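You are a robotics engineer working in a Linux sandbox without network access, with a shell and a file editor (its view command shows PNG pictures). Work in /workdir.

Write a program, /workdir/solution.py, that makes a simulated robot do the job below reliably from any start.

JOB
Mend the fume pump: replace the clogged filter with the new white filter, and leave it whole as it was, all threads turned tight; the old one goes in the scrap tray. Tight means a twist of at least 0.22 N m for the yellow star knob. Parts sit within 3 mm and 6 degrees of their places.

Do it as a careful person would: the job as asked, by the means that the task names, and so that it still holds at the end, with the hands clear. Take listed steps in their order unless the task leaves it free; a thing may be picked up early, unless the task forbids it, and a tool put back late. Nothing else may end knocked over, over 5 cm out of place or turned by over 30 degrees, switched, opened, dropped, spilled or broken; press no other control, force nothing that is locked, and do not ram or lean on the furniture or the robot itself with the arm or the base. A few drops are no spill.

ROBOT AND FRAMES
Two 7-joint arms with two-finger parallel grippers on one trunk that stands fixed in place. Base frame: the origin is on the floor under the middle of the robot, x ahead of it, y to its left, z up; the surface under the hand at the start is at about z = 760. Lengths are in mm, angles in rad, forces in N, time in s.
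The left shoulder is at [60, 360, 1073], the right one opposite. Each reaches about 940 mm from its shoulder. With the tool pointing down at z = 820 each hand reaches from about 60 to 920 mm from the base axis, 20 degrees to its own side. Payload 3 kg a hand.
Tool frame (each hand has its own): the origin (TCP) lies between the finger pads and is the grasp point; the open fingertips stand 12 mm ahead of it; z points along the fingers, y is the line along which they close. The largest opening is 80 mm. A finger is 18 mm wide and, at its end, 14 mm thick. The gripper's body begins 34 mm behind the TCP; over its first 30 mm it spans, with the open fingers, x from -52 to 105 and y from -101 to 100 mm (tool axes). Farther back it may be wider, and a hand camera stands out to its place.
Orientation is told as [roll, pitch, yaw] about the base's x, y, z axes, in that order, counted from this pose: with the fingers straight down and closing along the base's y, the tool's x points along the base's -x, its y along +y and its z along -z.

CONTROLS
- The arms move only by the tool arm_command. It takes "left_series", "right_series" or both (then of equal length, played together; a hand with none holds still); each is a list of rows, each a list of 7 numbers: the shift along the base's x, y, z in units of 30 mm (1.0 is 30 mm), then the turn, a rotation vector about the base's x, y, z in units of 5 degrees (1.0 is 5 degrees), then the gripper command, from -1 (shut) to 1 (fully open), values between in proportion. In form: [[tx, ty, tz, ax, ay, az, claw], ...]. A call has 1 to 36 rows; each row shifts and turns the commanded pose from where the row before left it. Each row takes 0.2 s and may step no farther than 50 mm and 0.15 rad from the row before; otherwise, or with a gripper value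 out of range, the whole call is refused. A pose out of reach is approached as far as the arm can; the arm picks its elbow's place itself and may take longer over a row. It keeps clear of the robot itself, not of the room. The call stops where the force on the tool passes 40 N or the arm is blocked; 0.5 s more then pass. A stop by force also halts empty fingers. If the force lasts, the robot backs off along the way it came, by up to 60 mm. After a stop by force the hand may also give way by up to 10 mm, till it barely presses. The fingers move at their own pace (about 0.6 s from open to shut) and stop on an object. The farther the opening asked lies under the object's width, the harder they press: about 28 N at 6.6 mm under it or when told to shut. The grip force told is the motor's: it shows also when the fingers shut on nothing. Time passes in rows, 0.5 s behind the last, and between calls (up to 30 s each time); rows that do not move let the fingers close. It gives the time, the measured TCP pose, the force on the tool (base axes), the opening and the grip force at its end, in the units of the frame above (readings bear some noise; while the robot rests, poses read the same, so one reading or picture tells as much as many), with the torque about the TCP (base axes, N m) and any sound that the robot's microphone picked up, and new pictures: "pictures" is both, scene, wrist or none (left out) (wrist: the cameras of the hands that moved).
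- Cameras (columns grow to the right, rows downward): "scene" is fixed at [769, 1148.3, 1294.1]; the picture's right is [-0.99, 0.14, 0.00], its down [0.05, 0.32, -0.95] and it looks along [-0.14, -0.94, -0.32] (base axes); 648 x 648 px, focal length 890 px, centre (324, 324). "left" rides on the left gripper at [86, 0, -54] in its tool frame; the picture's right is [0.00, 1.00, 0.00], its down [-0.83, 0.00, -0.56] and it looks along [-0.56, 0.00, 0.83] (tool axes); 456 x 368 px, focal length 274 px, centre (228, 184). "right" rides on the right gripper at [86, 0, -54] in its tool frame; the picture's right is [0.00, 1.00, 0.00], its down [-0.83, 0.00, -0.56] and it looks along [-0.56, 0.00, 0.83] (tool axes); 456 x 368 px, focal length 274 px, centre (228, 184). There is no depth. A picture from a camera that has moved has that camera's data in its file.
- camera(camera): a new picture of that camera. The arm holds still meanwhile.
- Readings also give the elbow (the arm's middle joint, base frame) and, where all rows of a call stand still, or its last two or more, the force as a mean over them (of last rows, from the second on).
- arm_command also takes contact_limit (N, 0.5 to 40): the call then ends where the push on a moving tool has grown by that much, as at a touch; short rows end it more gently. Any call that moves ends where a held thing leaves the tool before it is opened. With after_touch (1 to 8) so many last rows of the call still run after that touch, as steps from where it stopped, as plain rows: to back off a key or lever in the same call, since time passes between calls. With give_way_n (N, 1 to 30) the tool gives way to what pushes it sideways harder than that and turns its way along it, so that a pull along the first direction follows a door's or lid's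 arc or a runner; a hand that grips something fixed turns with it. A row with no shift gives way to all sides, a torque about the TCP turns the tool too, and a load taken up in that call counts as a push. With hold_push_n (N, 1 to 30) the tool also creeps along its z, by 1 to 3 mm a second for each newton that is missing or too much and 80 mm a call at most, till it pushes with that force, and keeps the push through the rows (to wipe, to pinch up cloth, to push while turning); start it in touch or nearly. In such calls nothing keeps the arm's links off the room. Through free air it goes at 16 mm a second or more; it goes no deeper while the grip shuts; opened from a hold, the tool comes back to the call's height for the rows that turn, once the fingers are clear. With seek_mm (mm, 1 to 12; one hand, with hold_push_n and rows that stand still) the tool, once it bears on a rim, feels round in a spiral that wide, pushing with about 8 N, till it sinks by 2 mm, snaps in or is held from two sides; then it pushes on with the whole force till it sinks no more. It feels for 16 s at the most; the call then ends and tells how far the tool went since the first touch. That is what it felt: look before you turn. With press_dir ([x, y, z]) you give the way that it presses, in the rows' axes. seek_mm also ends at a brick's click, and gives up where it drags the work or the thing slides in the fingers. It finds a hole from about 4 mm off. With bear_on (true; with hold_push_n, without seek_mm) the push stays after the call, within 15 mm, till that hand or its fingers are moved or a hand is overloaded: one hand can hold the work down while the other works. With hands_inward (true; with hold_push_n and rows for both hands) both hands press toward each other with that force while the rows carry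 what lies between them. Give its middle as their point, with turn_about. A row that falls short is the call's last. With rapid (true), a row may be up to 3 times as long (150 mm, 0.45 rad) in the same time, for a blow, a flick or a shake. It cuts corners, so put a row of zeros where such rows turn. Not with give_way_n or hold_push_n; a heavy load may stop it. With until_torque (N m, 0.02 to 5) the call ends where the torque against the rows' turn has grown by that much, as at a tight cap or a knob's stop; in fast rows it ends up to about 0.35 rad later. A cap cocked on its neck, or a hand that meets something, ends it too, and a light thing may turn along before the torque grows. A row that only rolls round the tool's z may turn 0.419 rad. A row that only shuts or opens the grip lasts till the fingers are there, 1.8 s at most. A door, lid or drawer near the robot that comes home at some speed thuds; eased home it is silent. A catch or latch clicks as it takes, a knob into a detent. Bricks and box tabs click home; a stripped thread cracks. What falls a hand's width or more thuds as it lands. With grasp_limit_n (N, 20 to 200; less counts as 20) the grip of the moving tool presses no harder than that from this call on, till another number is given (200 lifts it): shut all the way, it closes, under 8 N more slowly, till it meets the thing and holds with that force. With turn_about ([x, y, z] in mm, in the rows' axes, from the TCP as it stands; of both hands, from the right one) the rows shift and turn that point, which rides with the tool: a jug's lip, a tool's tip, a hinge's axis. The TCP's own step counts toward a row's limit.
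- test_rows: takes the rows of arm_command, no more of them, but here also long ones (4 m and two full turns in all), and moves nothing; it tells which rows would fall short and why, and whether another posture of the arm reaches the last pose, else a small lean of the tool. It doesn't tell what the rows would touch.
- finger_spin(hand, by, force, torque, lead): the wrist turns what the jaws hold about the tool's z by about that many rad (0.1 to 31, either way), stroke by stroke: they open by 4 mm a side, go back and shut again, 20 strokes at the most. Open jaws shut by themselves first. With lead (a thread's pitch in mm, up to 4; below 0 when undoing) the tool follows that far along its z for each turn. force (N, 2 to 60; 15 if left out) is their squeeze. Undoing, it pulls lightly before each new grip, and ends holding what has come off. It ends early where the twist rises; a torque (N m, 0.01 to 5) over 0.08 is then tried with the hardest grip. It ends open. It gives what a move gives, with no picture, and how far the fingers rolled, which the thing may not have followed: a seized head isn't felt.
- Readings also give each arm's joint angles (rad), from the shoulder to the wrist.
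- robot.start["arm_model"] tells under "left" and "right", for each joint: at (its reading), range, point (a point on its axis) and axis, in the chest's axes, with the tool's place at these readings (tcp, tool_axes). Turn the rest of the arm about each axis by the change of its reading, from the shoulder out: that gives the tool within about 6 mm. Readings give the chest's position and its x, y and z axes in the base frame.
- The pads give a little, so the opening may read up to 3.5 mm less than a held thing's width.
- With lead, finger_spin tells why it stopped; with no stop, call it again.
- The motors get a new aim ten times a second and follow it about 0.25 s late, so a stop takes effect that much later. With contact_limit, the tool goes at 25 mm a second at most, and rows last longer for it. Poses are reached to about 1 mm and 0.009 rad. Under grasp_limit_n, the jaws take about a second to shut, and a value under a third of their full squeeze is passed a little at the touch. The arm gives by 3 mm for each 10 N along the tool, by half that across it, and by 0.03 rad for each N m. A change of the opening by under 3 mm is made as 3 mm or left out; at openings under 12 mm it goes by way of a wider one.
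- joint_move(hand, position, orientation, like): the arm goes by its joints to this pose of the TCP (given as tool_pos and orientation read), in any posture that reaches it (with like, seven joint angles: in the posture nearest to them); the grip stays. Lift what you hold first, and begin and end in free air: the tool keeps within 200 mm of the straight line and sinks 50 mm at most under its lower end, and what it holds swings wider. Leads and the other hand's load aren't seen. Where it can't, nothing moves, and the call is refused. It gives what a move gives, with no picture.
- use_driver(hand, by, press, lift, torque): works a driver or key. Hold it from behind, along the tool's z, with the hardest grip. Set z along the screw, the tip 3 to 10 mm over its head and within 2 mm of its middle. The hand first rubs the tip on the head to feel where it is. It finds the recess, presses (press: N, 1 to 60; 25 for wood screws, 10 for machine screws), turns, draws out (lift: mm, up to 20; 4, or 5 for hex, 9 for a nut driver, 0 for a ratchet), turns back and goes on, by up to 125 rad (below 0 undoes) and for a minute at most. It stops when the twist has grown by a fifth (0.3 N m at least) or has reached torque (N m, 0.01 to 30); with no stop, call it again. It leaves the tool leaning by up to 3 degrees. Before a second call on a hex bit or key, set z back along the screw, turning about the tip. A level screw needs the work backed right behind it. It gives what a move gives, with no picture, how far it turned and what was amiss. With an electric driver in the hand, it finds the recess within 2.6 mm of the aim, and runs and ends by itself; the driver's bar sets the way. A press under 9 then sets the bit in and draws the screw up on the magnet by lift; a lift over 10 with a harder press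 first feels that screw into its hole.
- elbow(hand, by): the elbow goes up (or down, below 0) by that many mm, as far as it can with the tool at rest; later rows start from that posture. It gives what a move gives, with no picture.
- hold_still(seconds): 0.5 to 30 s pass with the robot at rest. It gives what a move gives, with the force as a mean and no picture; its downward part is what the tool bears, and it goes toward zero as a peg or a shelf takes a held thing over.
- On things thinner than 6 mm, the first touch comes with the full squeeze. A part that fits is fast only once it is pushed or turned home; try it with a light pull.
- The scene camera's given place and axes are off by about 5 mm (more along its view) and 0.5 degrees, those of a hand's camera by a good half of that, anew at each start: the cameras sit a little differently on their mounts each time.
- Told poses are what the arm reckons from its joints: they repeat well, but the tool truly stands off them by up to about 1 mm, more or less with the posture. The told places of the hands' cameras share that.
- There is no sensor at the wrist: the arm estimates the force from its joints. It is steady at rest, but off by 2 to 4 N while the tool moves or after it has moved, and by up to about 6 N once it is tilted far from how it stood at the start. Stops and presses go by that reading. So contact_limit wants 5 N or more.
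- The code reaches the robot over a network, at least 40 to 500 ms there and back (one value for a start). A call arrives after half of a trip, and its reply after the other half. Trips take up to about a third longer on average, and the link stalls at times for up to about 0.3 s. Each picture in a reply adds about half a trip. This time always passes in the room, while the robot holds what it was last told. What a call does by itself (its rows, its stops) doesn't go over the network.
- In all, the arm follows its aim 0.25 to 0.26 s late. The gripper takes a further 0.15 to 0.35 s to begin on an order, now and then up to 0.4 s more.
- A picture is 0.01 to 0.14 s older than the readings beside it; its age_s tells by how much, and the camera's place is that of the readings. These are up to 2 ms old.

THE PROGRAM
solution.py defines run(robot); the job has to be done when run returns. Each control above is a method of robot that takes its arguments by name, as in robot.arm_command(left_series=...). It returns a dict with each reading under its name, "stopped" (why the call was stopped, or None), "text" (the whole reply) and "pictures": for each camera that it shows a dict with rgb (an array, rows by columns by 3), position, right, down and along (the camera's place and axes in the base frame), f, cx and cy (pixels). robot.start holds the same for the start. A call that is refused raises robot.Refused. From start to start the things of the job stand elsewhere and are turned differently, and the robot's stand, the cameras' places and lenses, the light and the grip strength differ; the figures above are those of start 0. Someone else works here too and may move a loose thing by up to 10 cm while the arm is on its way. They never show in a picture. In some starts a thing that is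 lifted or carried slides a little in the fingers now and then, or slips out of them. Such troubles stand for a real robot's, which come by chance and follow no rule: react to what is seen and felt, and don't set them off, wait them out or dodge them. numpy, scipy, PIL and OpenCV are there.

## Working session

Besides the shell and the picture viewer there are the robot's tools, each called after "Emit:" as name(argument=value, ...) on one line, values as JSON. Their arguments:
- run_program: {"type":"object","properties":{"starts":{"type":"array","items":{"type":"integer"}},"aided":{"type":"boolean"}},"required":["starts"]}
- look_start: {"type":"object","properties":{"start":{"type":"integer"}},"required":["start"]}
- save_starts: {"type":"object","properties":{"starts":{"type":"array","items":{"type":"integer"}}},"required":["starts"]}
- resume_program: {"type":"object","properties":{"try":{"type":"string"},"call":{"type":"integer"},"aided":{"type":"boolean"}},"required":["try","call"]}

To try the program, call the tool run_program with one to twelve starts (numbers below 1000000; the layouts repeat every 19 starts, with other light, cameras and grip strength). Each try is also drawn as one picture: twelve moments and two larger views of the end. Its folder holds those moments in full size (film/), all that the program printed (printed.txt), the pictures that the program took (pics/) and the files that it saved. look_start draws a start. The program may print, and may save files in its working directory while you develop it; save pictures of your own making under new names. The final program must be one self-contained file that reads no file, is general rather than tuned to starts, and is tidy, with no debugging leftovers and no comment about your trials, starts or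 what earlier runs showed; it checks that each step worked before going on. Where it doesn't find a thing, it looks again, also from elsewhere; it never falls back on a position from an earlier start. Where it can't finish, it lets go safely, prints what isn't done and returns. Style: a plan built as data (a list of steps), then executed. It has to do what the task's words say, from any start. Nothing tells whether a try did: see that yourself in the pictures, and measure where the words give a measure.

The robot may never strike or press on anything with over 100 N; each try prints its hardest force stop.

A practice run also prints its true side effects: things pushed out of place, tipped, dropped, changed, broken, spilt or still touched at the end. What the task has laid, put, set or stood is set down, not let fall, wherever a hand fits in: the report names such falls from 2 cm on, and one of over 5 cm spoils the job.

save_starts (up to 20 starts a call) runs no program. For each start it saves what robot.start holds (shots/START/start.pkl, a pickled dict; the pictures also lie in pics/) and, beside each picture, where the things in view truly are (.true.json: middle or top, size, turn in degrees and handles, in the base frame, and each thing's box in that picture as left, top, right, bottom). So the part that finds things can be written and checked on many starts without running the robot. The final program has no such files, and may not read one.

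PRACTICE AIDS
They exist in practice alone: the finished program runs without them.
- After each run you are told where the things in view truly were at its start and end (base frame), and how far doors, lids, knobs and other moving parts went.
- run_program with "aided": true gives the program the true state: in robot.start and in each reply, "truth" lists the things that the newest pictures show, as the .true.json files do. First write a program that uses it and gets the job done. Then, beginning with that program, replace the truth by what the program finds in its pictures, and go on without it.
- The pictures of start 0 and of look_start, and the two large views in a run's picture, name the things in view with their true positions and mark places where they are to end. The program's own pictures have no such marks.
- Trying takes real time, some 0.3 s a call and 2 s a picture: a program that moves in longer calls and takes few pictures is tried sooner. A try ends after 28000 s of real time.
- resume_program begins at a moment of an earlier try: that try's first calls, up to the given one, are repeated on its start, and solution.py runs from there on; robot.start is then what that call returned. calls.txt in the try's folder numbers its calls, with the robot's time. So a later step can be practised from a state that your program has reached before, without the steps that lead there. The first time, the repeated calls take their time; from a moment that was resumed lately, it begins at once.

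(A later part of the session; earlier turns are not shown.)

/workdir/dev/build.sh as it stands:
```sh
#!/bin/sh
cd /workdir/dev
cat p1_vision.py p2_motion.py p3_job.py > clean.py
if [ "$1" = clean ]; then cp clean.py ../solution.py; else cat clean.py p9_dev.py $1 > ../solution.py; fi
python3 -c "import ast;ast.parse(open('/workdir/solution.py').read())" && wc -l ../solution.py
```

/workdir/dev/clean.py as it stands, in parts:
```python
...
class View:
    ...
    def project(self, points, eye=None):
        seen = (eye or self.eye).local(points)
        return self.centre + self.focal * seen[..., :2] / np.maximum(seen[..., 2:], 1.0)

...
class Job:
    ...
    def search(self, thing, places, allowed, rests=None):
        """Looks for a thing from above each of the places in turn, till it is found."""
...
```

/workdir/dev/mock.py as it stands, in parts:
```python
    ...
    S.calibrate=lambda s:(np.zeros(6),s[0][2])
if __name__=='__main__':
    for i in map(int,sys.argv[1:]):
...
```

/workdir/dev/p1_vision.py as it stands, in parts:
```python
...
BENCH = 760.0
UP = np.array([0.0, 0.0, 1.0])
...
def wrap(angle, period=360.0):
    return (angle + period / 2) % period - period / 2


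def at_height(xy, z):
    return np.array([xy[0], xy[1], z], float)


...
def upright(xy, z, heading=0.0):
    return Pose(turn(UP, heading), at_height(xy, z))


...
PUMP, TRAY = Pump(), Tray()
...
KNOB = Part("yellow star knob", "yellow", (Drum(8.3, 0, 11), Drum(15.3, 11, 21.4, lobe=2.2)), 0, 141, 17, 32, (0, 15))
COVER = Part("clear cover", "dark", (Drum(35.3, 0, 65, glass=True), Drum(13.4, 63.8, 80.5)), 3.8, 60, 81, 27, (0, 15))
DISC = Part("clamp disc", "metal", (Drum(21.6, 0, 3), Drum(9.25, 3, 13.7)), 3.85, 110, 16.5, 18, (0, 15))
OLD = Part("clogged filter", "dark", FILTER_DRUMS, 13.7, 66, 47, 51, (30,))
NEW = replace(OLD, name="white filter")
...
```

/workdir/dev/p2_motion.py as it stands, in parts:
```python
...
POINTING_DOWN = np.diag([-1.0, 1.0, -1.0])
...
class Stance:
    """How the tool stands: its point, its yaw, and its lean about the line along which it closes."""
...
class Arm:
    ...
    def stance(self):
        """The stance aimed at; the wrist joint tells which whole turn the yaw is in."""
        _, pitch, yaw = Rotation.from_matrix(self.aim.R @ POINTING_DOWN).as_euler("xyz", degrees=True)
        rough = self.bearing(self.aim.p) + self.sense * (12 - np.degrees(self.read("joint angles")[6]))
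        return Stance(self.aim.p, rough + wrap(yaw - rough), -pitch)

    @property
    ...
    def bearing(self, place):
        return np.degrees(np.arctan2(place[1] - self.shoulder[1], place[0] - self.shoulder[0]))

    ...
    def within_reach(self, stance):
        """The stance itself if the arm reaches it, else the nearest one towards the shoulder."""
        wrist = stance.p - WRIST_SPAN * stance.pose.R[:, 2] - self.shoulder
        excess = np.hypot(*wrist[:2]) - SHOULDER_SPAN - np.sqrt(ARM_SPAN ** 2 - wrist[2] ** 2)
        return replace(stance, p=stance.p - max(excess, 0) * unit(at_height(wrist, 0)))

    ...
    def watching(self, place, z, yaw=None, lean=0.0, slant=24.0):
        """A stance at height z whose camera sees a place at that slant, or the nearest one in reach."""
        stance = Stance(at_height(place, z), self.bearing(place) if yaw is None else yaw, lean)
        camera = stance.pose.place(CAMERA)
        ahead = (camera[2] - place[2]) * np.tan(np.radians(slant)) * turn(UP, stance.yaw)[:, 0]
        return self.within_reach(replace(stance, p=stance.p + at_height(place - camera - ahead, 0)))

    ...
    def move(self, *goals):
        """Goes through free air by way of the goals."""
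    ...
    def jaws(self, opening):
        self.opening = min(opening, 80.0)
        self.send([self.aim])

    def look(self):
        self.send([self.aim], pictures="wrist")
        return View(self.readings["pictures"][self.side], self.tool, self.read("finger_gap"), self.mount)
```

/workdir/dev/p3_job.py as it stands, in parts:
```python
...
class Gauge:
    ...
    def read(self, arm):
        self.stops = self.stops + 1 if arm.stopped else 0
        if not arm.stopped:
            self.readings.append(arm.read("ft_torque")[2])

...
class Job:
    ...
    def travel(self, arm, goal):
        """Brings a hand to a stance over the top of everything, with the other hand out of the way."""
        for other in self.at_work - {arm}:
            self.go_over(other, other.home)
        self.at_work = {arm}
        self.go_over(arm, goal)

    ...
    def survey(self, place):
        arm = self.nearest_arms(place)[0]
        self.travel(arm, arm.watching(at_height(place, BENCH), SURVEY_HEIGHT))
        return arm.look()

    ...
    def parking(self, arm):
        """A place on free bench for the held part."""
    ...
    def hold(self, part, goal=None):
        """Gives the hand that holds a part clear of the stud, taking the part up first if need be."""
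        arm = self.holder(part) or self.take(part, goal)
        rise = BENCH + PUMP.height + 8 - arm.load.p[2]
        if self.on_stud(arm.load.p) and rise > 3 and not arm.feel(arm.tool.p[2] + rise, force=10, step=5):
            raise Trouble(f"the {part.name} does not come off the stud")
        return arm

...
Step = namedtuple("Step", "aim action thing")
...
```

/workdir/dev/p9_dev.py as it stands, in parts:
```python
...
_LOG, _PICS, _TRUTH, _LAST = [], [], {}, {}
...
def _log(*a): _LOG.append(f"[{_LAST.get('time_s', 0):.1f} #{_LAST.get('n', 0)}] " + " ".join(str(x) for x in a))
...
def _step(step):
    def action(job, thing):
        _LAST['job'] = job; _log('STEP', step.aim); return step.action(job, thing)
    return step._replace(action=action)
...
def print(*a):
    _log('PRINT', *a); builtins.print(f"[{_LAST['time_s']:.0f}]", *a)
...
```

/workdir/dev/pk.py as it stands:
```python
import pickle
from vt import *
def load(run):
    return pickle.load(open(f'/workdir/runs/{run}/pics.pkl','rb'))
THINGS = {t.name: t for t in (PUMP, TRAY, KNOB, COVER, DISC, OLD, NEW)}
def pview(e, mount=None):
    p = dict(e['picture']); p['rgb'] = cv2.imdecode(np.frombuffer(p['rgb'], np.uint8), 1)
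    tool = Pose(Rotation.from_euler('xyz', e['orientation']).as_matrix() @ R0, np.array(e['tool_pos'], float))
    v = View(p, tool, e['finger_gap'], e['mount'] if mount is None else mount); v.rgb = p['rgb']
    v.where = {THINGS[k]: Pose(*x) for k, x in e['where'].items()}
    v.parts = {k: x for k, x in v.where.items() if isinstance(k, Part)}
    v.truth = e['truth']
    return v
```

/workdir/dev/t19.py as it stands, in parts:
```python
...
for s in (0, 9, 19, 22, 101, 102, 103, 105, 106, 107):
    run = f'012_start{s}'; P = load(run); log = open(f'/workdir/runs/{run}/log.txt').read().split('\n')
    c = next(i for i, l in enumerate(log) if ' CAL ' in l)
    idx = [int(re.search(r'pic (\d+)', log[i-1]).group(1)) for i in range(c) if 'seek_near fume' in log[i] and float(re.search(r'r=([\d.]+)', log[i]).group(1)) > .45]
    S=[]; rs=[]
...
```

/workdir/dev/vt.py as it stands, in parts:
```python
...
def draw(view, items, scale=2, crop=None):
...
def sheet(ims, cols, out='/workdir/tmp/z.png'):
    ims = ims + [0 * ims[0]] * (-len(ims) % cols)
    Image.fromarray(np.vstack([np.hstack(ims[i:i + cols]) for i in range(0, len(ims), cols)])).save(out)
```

View /workdir/tmp/z.png

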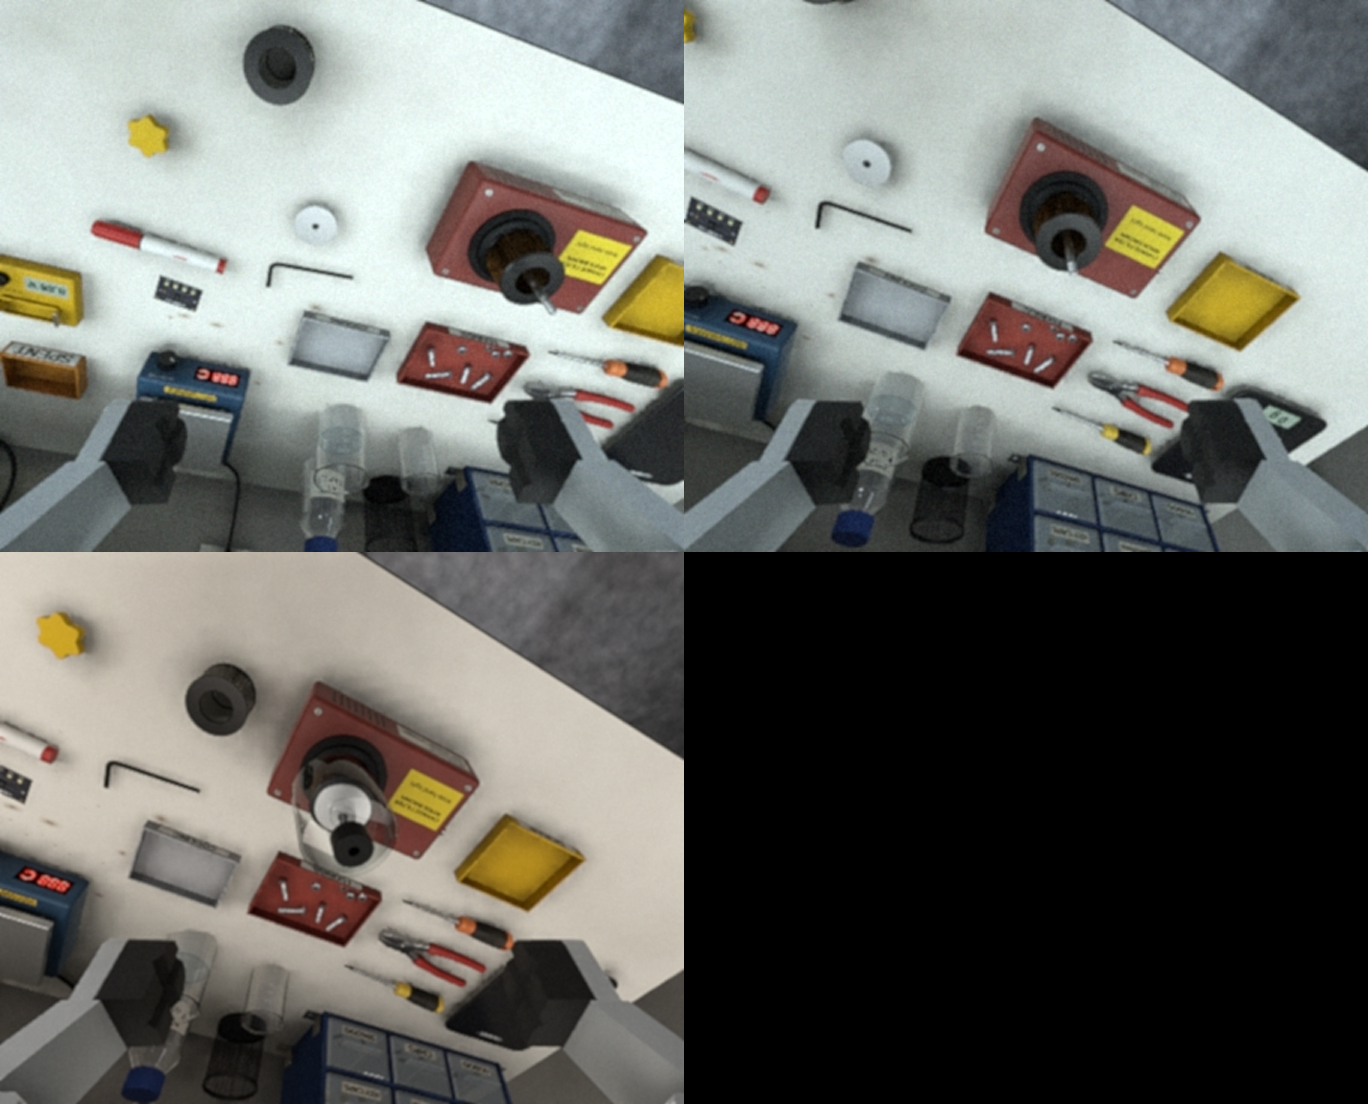

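```bash
cd /workdir/dev; mkdir -p old; cp p1_vision.py p2_motion.py p3_job.py old/; 
python3 - <<'E'
s=open('p2_motion.py').read()
s=s.replace('''        _, pitch, yaw = Rotation.from_matrix(self.aim.R @ POINTING_DOWN).as_euler("xyz", degrees=True)
        rough = self.bearing(self.aim.p) + self.sense * (12 - np.degrees(self.read("joint angles")[6]))
        return Stance(self.aim.p, rough + wrap(yaw - rough), -pitch)
''','''        _, closing, along = self.aim.R.T
        yaw, lean = np.degrees(np.arctan2((-closing[0], along @ np.cross(closing, UP)), (closing[1], -along[2])))
        rough = self.bearing(self.aim.p) + self.sense * (12 - np.degrees(self.read("joint angles")[6]))
        return Stance(self.aim.p, rough + wrap(yaw - rough), lean)
''')
open('p2_motion.py','w').write(s)
E
cat > e9.py <<'E'

# ---- experiment: drop parts with a tilt and photograph them
def _drop(job, part):
    rng = np.random.default_rng(int(abs(job.where[PUMP].p[0] * 1000 + job.where[PUMP].heading * 1e4)) + len(part.name))
    arm = job.hold(part)
    place = job.parking(arm)
    lean = rng.choice([70, 90, 110, 125]) if part in (KNOB, DISC) else rng.choice([65, 80, 100, 115])
    yaw = arm.bearing(place) + arm.sense * rng.choice([50, 75, 90])
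    st = Stance(at_height(place, 965), yaw, 0)
    job.travel(arm, st)
    base = 30 if part in (OLD, NEW) else 0
    lean = min(lean + base, 125)
    arm.move(replace(st, lean=lean))
    try: arm.move(replace(st, lean=lean, p=at_height(place, 915)))
    except Trouble: pass
    arm.held = None; arm.jaws(80)
    arm.move(replace(st, lean=lean)); arm.move(st)
    _log('DROP', part.name, lean)
    job.survey(place)
    t = _TRUTH.get(part.name); c = np.array(t['centre'], float)
    builtins.print(part.name, 'lean', lean, 'from', place[:2], '->', t['centre'], t['tilt'], t['n'] == _LAST['n'])
    if c[2] < 700: return
    for swing in (-40, 70):
        job.travel(arm, arm.watching(c, 1000, arm.bearing(c) + arm.sense * swing, slant=28)); arm.look()
    job.travel(arm, arm.within_reach(Stance(at_height(c, 945), arm.bearing(c), 0))); arm.look()
    job.where[part] = upright(c, BENCH)
def _meet(job, _):
    R, L = job.arms
    p = job.where[PUMP].p + (-60, -150, 0)
    a, b = Stance(at_height(p + (0, -40, 0), 1040), 90, 0), Stance(at_height(p + (0, 40, 0), 1040), -90, 0)
    job.travel(R, a); R.move(replace(a, lean=90))
    job.at_work = set(job.arms)
    far = replace(b, p=b.p + (0, 150, 0))
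    L.move(far); L.move(replace(far, lean=90)); L.move(replace(b, lean=90))
    builtins.print('meet', p[:2], [(np.degrees(x.read('joint angles')).round(), x.read('elbow'), round(x.stance.yaw), round(x.stance.lean)) for x in job.arms])
    L.look(); R.look()
    L.move(replace(far, lean=90)); L.move(far); R.move(a)
PLAN = PLAN[:5] + [_step(Step('drop', _drop, p)) for p in (KNOB, COVER, DISC, OLD, NEW)] + [_step(Step('meet', _meet, None))]
E
./build.sh e9.py; cd /workdir; cat dev/util.py
```

```text
1323 ../solution.py
import numpy as np, json, cv2, pickle, glob
from PIL import Image
def load(path):
    p = json.load(open(path.replace('.png', '.json')))
    for k in ('position', 'right', 'down', 'along'): p[k] = np.array(p[k], float)
    p['rgb'] = np.array(Image.open(path).convert('RGB'))
    return p
def proj(p, X):
    d = np.asarray(X, float) - p['position']
    z = d @ p['along']
    return np.stack([p['cx'] + p['f'] * (d @ p['right']) / z, p['cy'] + p['f'] * (d @ p['down']) / z], -1)
def ortho(p, z, x0, x1, y0, y1, s=1.0):
    xs = np.arange(x1, x0, -s); ys = np.arange(y1, y0, -s)
    X, Y = np.meshgrid(xs, ys, indexing='ij')
    uv = proj(p, np.stack([X, Y, np.full_like(X, z)], -1)).astype(np.float32) - 0.5
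    return cv2.remap(p['rgb'], uv[..., 0], uv[..., 1], cv2.INTER_LINEAR)
def truth(i):
    T = {}
    for c in ['scene', 'left', 'right']:
        for t in json.load(open(f'/workdir/shots/{i}/pics/000_{c}.true.json'))['things']: T[t['name']] = t
    return T
def entries(run):
    L = pickle.load(open(f'/workdir/runs/{run}/log.pkl', 'rb'))
    out = []
    for r in L:
        for c, p in r['pictures'].items():
            if c == 'scene': continue
            t = r.get('truth') or []
            T = {}
            for x in t:
                if x['name'] not in T or 'centre' in x: T[x['name']] = x
            out.append((c, r, T))
    return out
```

Emit:
run_program(starts=[3,10,0,11,14,1], aided=true)

```text
start 3: the program ran to its end; ended at 421 s after 171 calls; force stops 1, the hardest at 40 N; side effects: pump clogged was dropped, not set down; picture: runs/015_start3/film.png
truly, at the start (base frame, mm): white filter middle [489.0, -95.0, 782.0], turned 102.0 degrees; clamp disc middle [585.0, 20.0, 877.0], turned -90.0 degrees; clear cover middle [585.0, 20.0, 861.0], turned -90.0 degrees; yellow star knob middle [585.0, 20.0, 912.0], turned -90.0 degrees; clogged filter middle [585.0, 20.0, 848.0], turned -90.0 degrees; scrap tray top [615.0, 265.0, 762.0], turned -90.0 degrees; fume pump middle [585.0, 57.0, 836.0], turned -90.0 degrees; hex key middle [715.0, -140.0, 762.0], turned -85.0 degrees; scrap tray middle [615.0, 265.0, 770.0], turned -90.0 degrees; marker pen middle [715.0, -300.0, 769.0], turned -94.0 degrees; cooling tray middle [800.0, -80.0, 768.0], turned -90.0 degrees; pasted lamp board middle [780.0, -280.0, 762.0], turned -98.0 degrees; cross screwdriver middle [725.0, 260.0, 772.0], turned -87.0 degrees; reflow plate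 dial middle [867.0, -278.0, 785.0], turned to 0.0 degrees (shut 0.0, open 120.0); bolt middle [778.0, 38.0, 768.0], turned 28.0 degrees; nut middle [747.0, 131.0, 765.0], turned -90.0 degrees
truly, at the end (base frame, mm): white filter middle [533.0, -413.0, 786.0], turned 133.0 degrees; clamp disc middle [581.0, -218.0, 767.0], turned -171.0 degrees; clear cover middle [621.0, -89.0, 800.0], turned -34.0 degrees; yellow star knob middle [521.0, -131.0, 771.0], turned 106.0 degrees; clogged filter middle [579.0, -266.0, 782.0], turned -66.0 degrees; scrap tray top [615.0, 265.0, 762.0], turned -90.0 degrees; scrap tray middle [615.0, 265.0, 770.0], turned -90.0 degrees; aa battery middle [736.0, -516.0, 767.0], turned -104.0 degrees
truly, parts that move: reflow plate dial turns from 0 (shut) to 120 (open) degrees: 0 at the start, 0 to 0 on the way, 0 at the end; parts scale tare button slides from 0 (shut) to 2 (open) mm: -0 at the start, -0 to -0 on the way, -0 at the end; cell tester button slides from 0 (shut) to 7 (open) mm: -0 at the start, -0 to -0 on the way, -0 at the end; cell tester contact slides from 0 (shut) to 7 (open) mm: -0 at the start, -0 to -0 on the way, -0 at the end
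yellow star knob lean 70 from [ 549.8 -220.8] -> [521.0, -131.0, 771.0] 180 True
clear cover lean 115 from [ 594.8 -285.8] -> [621.0, -89.0, 800.0] 0 True
clamp disc lean 110 from [ 544.8 -235.8] -> [581.0, -219.0, 767.0] 180 True
clogged filter lean 125 from [ 529.8 -335.8] -> [579.0, -266.0, 782.0] 0 True
white filter lean 95 from [ 529.8 -415.8] -> [533.0, -413.0, 786.0] 90 True
meet [ 524.9 -130.4] [(array([ -37.,    9.,   36.,  137.,   85.,   87., -144.]), array([ 181.9, -392. , 1374.2]), 90, 90), (array([  27.,   17.,    4.,  123.,  114.,   70., -145.]), array([ 209. ,  278.9, 1352.1]), -90, 90)]
[420] The pump is mended.

start 10: the program ran to its end; ended at 395 s after 167 calls; force stops 0; side effects: pump clogged was dropped, not set down; picture: runs/015_start10/film.png
truly, at the start (base frame, mm): white filter middle [692.0, -257.0, 782.0], turned -141.0 degrees; clamp disc middle [785.0, -80.0, 877.0], turned -90.0 degrees; clear cover middle [785.0, -80.0, 861.0], turned -90.0 degrees; yellow star knob middle [785.0, -80.0, 912.0], turned -90.0 degrees; clogged filter middle [785.0, -80.0, 848.0], turned -90.0 degrees; scrap tray top [815.0, 165.0, 762.0], turned -90.0 degrees
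truly, at the end (base frame, mm): white filter middle [811.0, -419.0, 782.0], turned -75.0 degrees; clamp disc middle [736.0, -298.0, 767.0], turned -168.0 degrees; clear cover middle [727.0, -532.0, 800.0], turned 8.0 degrees; yellow star knob middle [779.0, -352.0, 771.0], turned -13.0 degrees; clogged filter middle [774.0, -613.0, 786.0], turned -24.0 degrees; scrap tray top [815.0, 165.0, 762.0], turned -90.0 degrees
truly, parts that move: parts scale tare button slides from 0 (shut) to 2 (open) mm: -0 at the start, -0 to -0 on the way, -0 at the end; cell tester button slides from 0 (shut) to 7 (open) mm: -0 at the start, -0 to -0 on the way, -0 at the end; reflow plate dial turns from 0 (shut) to 120 (open) degrees: 0 at the start, 0 to 0 on the way, 0 at the end; cell tester contact slides from 0 (shut) to 7 (open) mm: -0 at the start, -0 to -0 on the way, -0 at the end
yellow star knob lean 90 from [ 804.9 -332.1] -> [779.0, -352.0, 771.0] 180 True
clear cover lean 80 from [ 729.9 -517.1] -> [727.0, -532.0, 800.0] 180 True
clamp disc lean 90 from [ 819.9 -257.1] -> [736.0, -298.0, 767.0] 180 True
clogged filter lean 95 from [ 849.9 -682.1] -> [770.0, -619.0, 786.0] 90 True
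white filter lean 125 from [ 894.9 -532.1] -> [811.0, -419.0, 782.0] 0 True
meet [ 725.  -230.1] [(array([ -36.,   43.,   33.,   92.,   67.,   85., -127.]), array([ 300.1, -478.9, 1259. ]), 90, 90), (array([   3.,   65.,   52.,   65.,   64.,   42., -120.]), array([ 363.9,  279.1, 1159. ]), -90, 90)]
[395] The pump is mended.

start 0: the program ran to its end; ended at 376 s after 169 calls; force stops 0; side effects: pump clogged was dropped, not set down; picture: runs/015_start0/film.png
truly, at the start (base frame, mm): white filter middle [681.0, -156.0, 782.0], turned 121.0 degrees; clamp disc middle [735.0, 20.0, 877.0], turned -90.0 degrees; clear cover middle [735.0, 20.0, 861.0], turned -90.0 degrees; yellow star knob middle [735.0, 20.0, 912.0], turned -90.0 degrees; clogged filter middle [735.0, 20.0, 848.0], turned -90.0 degrees; scrap tray top [765.0, 265.0, 762.0], turned -90.0 degrees; marker pen middle [865.0, -300.0, 769.0], turned -94.0 degrees; hex key middle [865.0, -140.0, 762.0], turned -85.0 degrees; fume pump middle [735.0, 57.0, 836.0], turned -90.0 degrees; pasted lamp board middle [930.0, -280.0, 762.0], turned -98.0 degrees
truly, at the end (base frame, mm): 
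truly, parts that move: parts scale tare button slides from 0 (shut) to 2 (open) mm: -0 at the start, -0 to -0 on the way, -0 at the end; cell tester button slides from 0 (shut) to 7 (open) mm: -0 at the start, -0 to -0 on the way, -0 at the end; reflow plate dial turns from 0 (shut) to 120 (open) degrees: 0 at the start, 0 to 0 on the way, 0 at the end; cell tester contact slides from 0 (shut) to 7 (open) mm: -0 at the start, -0 to -0 on the way, -0 at the end
yellow star knob lean 125 from [ 752.4 -271.4] -> [769.0, -181.0, 776.0] 90 True
clear cover lean 65 from [ 722.4 -346.4] -> [725.0, -398.0, 800.0] 180 True
[233] Trouble with the step 'drop': the right hand did not get through.
clamp disc lean 70 from [ 752.4 -271.4] -> [692.0, -237.0, 767.0] 180 False
clogged filter lean 95 from [ 787.4 -576.4] -> [735.0, 20.0, 848.0] 0 False
white filter lean 110 from [ 787.4 -576.4] -> [678.0, -154.0, 782.0] 0 False
meet [ 675.9 -130.5] [(array([ -37.,   35.,   42.,  107.,   73.,   75., -133.]), array([ 279. , -456.1, 1295.9]), 90, 90), (array([  -2.,   41.,   34.,   93.,   90.,   57., -134.]), array([ 321.8,  324.1, 1265.3]), -90, 90)]
[376] The pump is mended.

start 11: the program ran to its end; ended at 316 s after 145 calls; force stops 0; side effects: pump clogged was dropped, not set down; picture: runs/015_start11/film.png
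truly, at the start (base frame, mm): white filter middle [641.0, -216.0, 782.0], turned -8.0 degrees; clamp disc middle [635.0, -80.0, 877.0], turned -90.0 degrees; clear cover middle [635.0, -80.0, 861.0], turned -90.0 degrees; yellow star knob middle [635.0, -80.0, 912.0], turned -90.0 degrees; clogged filter middle [635.0, -80.0, 848.0], turned -90.0 degrees; scrap tray top [665.0, 165.0, 762.0], turned -90.0 degrees; scrap tray middle [665.0, 165.0, 770.0], turned -90.0 degrees; sticky notes middle [990.0, 240.0, 1125.0], turned -90.0 degrees; parts scale tare button middle [784.0, 305.0, 779.0], slid to -0.0 (shut 0.0, open 2.0); cross screwdriver middle [775.0, 160.0, 772.0], turned -87.0 degrees; insulating tape middle [990.0, 380.0, 1129.0], turned -90.0 degrees; insulating tape middle [990.0, 379.0, 1148.0], turned -90.0 degrees; hex key middle [765.0, -240.0, 762.0], turned -85.0 degrees; pliers middle [842.0, 170.0, 768.0], turned -96.0 degrees; fume pump middle [635.0, -43.0, 836.0], turned -90.0 degrees; marker pen middle [765.0, -400.0, 769.0], turned -94.0 degrees
truly, at the end (base frame, mm): white filter middle [641.0, -216.0, 782.0], turned -8.0 degrees; clamp disc middle [740.0, -489.0, 767.0], turned -132.0 degrees; clear cover middle [615.0, -280.0, 800.0], turned -36.0 degrees; yellow star knob middle [702.0, -335.0, 773.0], turned -138.0 degrees; clogged filter middle [569.0, -450.0, 786.0], turned -9.0 degrees; scrap tray top [665.0, 165.0, 762.0], turned -90.0 degrees
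truly, parts that move: parts scale tare button slides from 0 (shut) to 2 (open) mm: -0 at the start, -0 to -0 on the way, -0 at the end; cell tester button slides from 0 (shut) to 7 (open) mm: -0 at the start, -0 to -0 on the way, -0 at the end; reflow plate dial turns from 0 (shut) to 120 (open) degrees: 0 at the start, 0 to 0 on the way, 0 at the end; cell tester contact slides from 0 (shut) to 7 (open) mm: -0 at the start, -0 to -0 on the way, -0 at the end
yellow star knob lean 70 from [ 596.6 -345.6] -> [702.0, -335.0, 773.0] 58 True
clear cover lean 100 from [ 581.6 -460.6] -> [615.0, -280.0, 800.0] 0 True
clamp disc lean 125 from [ 581.6 -440.6] -> [740.0, -489.0, 767.0] 0 True
clogged filter lean 110 from [ 581.6 -470.6] -> [569.0, -450.0, 786.0] 90 True
[307] Trouble with the step 'drop': no hand can take the white filter where it stands.
[309] Trouble with the step 'drop': no hand can take the white filter where it stands.
[311] Trouble with the step 'drop': no hand can take the white filter where it stands.
[312] Trouble with the step 'drop': no hand can take the white filter where it stands.
[314] Trouble with the step 'drop': no hand can take the white filter where it stands.
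[316] Not done: drop; meet.

start 14: the program ran to its end; ended at 374 s after 169 calls; force stops 0; side effects: pump clogged was dropped, not set down; picture: runs/015_start14/film.png
truly, at the start (base frame, mm): white filter middle [632.0, -142.0, 782.0], turned 171.0 degrees; clamp disc middle [685.0, -30.0, 877.0], turned -90.0 degrees; clear cover middle [685.0, -30.0, 861.0], turned -90.0 degrees; yellow star knob middle [685.0, -30.0, 912.0], turned -90.0 degrees; clogged filter middle [685.0, -30.0, 848.0], turned -90.0 degrees; scrap tray top [715.0, 215.0, 762.0], turned -90.0 degrees; scrap tray middle [715.0, 215.0, 770.0], turned -90.0 degrees; fume pump middle [685.0, 7.0, 836.0], turned -90.0 degrees
truly, at the end (base frame, mm): white filter middle [744.0, -619.0, 786.0], turned 144.0 degrees; clamp disc middle [547.0, -297.0, 767.0], turned -70.0 degrees; clear cover middle [669.0, -409.0, 802.0], turned -88.0 degrees; yellow star knob middle [712.0, -156.0, 773.0], turned 102.0 degrees; clogged filter middle [703.0, -305.0, 782.0], turned 16.0 degrees; scrap tray top [715.0, 215.0, 762.0], turned -90.0 degrees
truly, parts that move: parts scale tare button slides from 0 (shut) to 2 (open) mm: -0 at the start, -0 to -0 on the way, -0 at the end; cell tester button slides from 0 (shut) to 7 (open) mm: -0 at the start, -0 to -0 on the way, -0 at the end; reflow plate dial turns from 0 (shut) to 120 (open) degrees: 0 at the start, 0 to 0 on the way, 0 at the end; cell tester contact slides from 0 (shut) to 7 (open) mm: -0 at the start, -0 to -0 on the way, -0 at the end
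yellow star knob lean 70 from [ 683.3 -272.8] -> [712.0, -156.0, 773.0] 58 True
clear cover lean 65 from [ 683.3 -332.8] -> [673.0, -424.0, 802.0] 148 True
[232] Trouble with the step 'drop': the right hand did not get through.
clamp disc lean 70 from [ 703.3 -262.8] -> [547.0, -297.0, 767.0] 0 True
clogged filter lean 110 from [ 703.3 -292.8] -> [703.0, -305.0, 782.0] 180 True
white filter lean 110 from [ 718.3 -612.8] -> [744.0, -619.0, 786.0] 90 True
meet [ 625.6 -180.3] [(array([ -54.,   32.,   52.,  117.,   68.,   76., -135.]), array([ 239., -493., 1312.]), 90, 90), (array([   8.,   36.,   27.,   98.,  102.,   58., -138.]), array([ 296. ,  286.9, 1286.9]), -90, 90)]
[374] The pump is mended.

start 1: the program ran to its end; ended at 221 s after 97 calls; force stops 0; side effects: none; picture: runs/015_start1/film.png
truly, at the start (base frame, mm): white filter middle [564.0, -106.0, 782.0], turned 4.0 degrees; clamp disc middle [635.0, 20.0, 877.0], turned -90.0 degrees; clear cover middle [635.0, 20.0, 861.0], turned -90.0 degrees; yellow star knob middle [635.0, 20.0, 912.0], turned -90.0 degrees; clogged filter middle [635.0, 20.0, 848.0], turned -90.0 degrees; scrap tray top [665.0, 265.0, 762.0], turned -90.0 degrees; scrap tray middle [665.0, 265.0, 770.0], turned -90.0 degrees; parts scale tare button middle [784.0, 405.0, 779.0], slid to -0.0 (shut 0.0, open 2.0); cross screwdriver middle [775.0, 260.0, 772.0], turned -87.0 degrees; fume pump middle [635.0, 57.0, 836.0], turned -90.0 degrees; pliers middle [842.0, 270.0, 768.0], turned -96.0 degrees
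truly, at the end (base frame, mm): white filter middle [564.0, -106.0, 782.0], turned 4.0 degrees; clamp disc middle [635.0, 20.0, 877.0], turned -90.0 degrees; clear cover middle [635.0, 20.0, 887.0], turned -94.0 degrees; yellow star knob middle [614.0, -185.0, 773.0], turned -111.0 degrees; clogged filter middle [635.0, 20.0, 848.0], turned -90.0 degrees; scrap tray top [665.0, 265.0, 762.0], turned -90.0 degrees
truly, parts that move: parts scale tare button slides from 0 (shut) to 2 (open) mm: -0 at the start, -0 to -0 on the way, -0 at the end; cell tester button slides from 0 (shut) to 7 (open) mm: -0 at the start, -0 to -0 on the way, -0 at the end; reflow plate dial turns from 0 (shut) to 120 (open) degrees: 0 at the start, 0 to 0 on the way, 0 at the end; cell tester contact slides from 0 (shut) to 7 (open) mm: -0 at the start, -0 to -0 on the way, -0 at the end
yellow star knob lean 110 from [ 636.5 -224.5] -> [614.0, -185.0, 773.0] 60 True
[192] Trouble with the step 'drop': the clear cover has slipped out of the fingers.
[211] Trouble with the step 'drop': no hand can take the clear cover where it stands.
[214] Trouble with the step 'drop': no hand can take the clear cover where it stands.
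[216] Trouble with the step 'drop': no hand can take the clear cover where it stands.
[218] Trouble with the step 'drop': no hand can take the clear cover where it stands.
[221] Not done: drop; drop; drop; drop; meet.
```

```bash
cd /workdir/dev; cat > t20.py <<'E'
from pk import *
import re, glob
cases=[]
for run in sorted(glob.glob('/workdir/runs/015_*')):
    run=run.split('/')[-1]; P=load(run); L=open(f'/workdir/runs/{run}/log.txt').read().split('\n')
    for i,l in enumerate(L):
        m=re.search(r'DROP (.*) (\d+)$',l)
        if m:
            pics=[]
            for k in L[i+1:]:
                if 'STEP' in k: break
                mm=re.search(r' pic (\d+)',k)
                if mm: pics.append(int(mm.group(1)))
            t=P[pics[0]]['truth'][m.group(1)]
            if t['n']==P[pics[0]]['n'] and len(pics)==4: cases.append((run,m.group(1),pics,P[pics[-1]]['truth'][m.group(1)]))
pickle.dump(cases,open('/workdir/tmp/cases.pkl','wb'))
if __name__=='__main__':
    ims=[]
    for run,name,pics,t in cases:
        P=load(run); print(run,name,pics,t['centre'],t['tilt'],t['yaw'])
        for k in (pics[1],pics[3]):
            v=pview(P[k]); im=draw(v,[],scale=1.6,crop=(v.project(np.array(t['centre'],float)),80)); 
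            cv2.putText(im,f"{name.split()[0][:3]} {t['tilt']}",(2,12),0,0.45,(255,0,0),1); ims.append(im)
    sheet(ims,8)
E
python3 t20.py; python3 -c "
import pickle;print(pickle.load(open('/workdir/tmp/cases.pkl','rb'))[0])"
```

```text
015_start0 yellow star knob [8, 9, 10, 11] [769.0, -181.0, 776.0] 90 -52.0
015_start0 clear cover [13, 14, 15, 16] [725.0, -398.0, 800.0] 180 2.0
015_start1 yellow star knob [8, 9, 10, 11] [614.0, -185.0, 773.0] 60 -111.0
015_start10 yellow star knob [8, 9, 10, 11] [779.0, -352.0, 771.0] 180 -13.0
015_start10 clear cover [13, 14, 15, 16] [727.0, -532.0, 800.0] 180 8.0
015_start10 clamp disc [18, 19, 20, 21] [736.0, -298.0, 767.0] 180 -168.0
015_start10 clogged filter [23, 24, 25, 26] [770.0, -619.0, 786.0] 90 -22.0
015_start10 white filter [28, 29, 30, 31] [811.0, -419.0, 782.0] 0 -75.0
015_start11 yellow star knob [8, 9, 10, 11] [702.0, -335.0, 773.0] 58 -138.0
015_start11 clear cover [13, 14, 15, 16] [615.0, -280.0, 800.0] 0 -36.0
015_start11 clamp disc [18, 19, 20, 21] [740.0, -489.0, 767.0] 0 -132.0
015_start11 clogged filter [23, 24, 25, 26] [569.0, -450.0, 786.0] 90 -9.0
015_start14 yellow star knob [8, 9, 10, 11] [712.0, -156.0, 773.0] 58 102.0
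015_start14 clear cover [13, 14, 15, 16] [673.0, -424.0, 802.0] 148 -88.0
015_start14 clamp disc [18, 19, 20, 21] [547.0, -297.0, 767.0] 0 -70.0
015_start14 clogged filter [23, 24, 25, 26] [703.0, -305.0, 782.0] 180 16.0
015_start14 white filter [28, 29, 30, 31] [744.0, -619.0, 786.0] 90 144.0
015_start3 yellow star knob [9, 10, 11, 12] [521.0, -131.0, 771.0] 180 106.0
015_start3 clear cover [14, 15, 16, 17] [621.0, -89.0, 800.0] 0 -34.0
015_start3 clamp disc [19, 20, 21, 22] [581.0, -219.0, 767.0] 180 -171.0
015_start3 clogged filter [24, 25, 26, 27] [579.0, -266.0, 782.0] 0 -66.0
015_start3 white filter [29, 30, 31, 32] [533.0, -413.0, 786.0] 90 133.0
('015_start0', 'yellow star knob', [8, 9, 10, 11], {'name': 'yellow star knob', 'centre': [769.0, -181.0, 776.0], 'size': [36.0, 32.0, 22.0], 'yaw': -52.0, 'tilt': 90, 'foot_top_z': [760.0, 792.0], 'n': 76})
```

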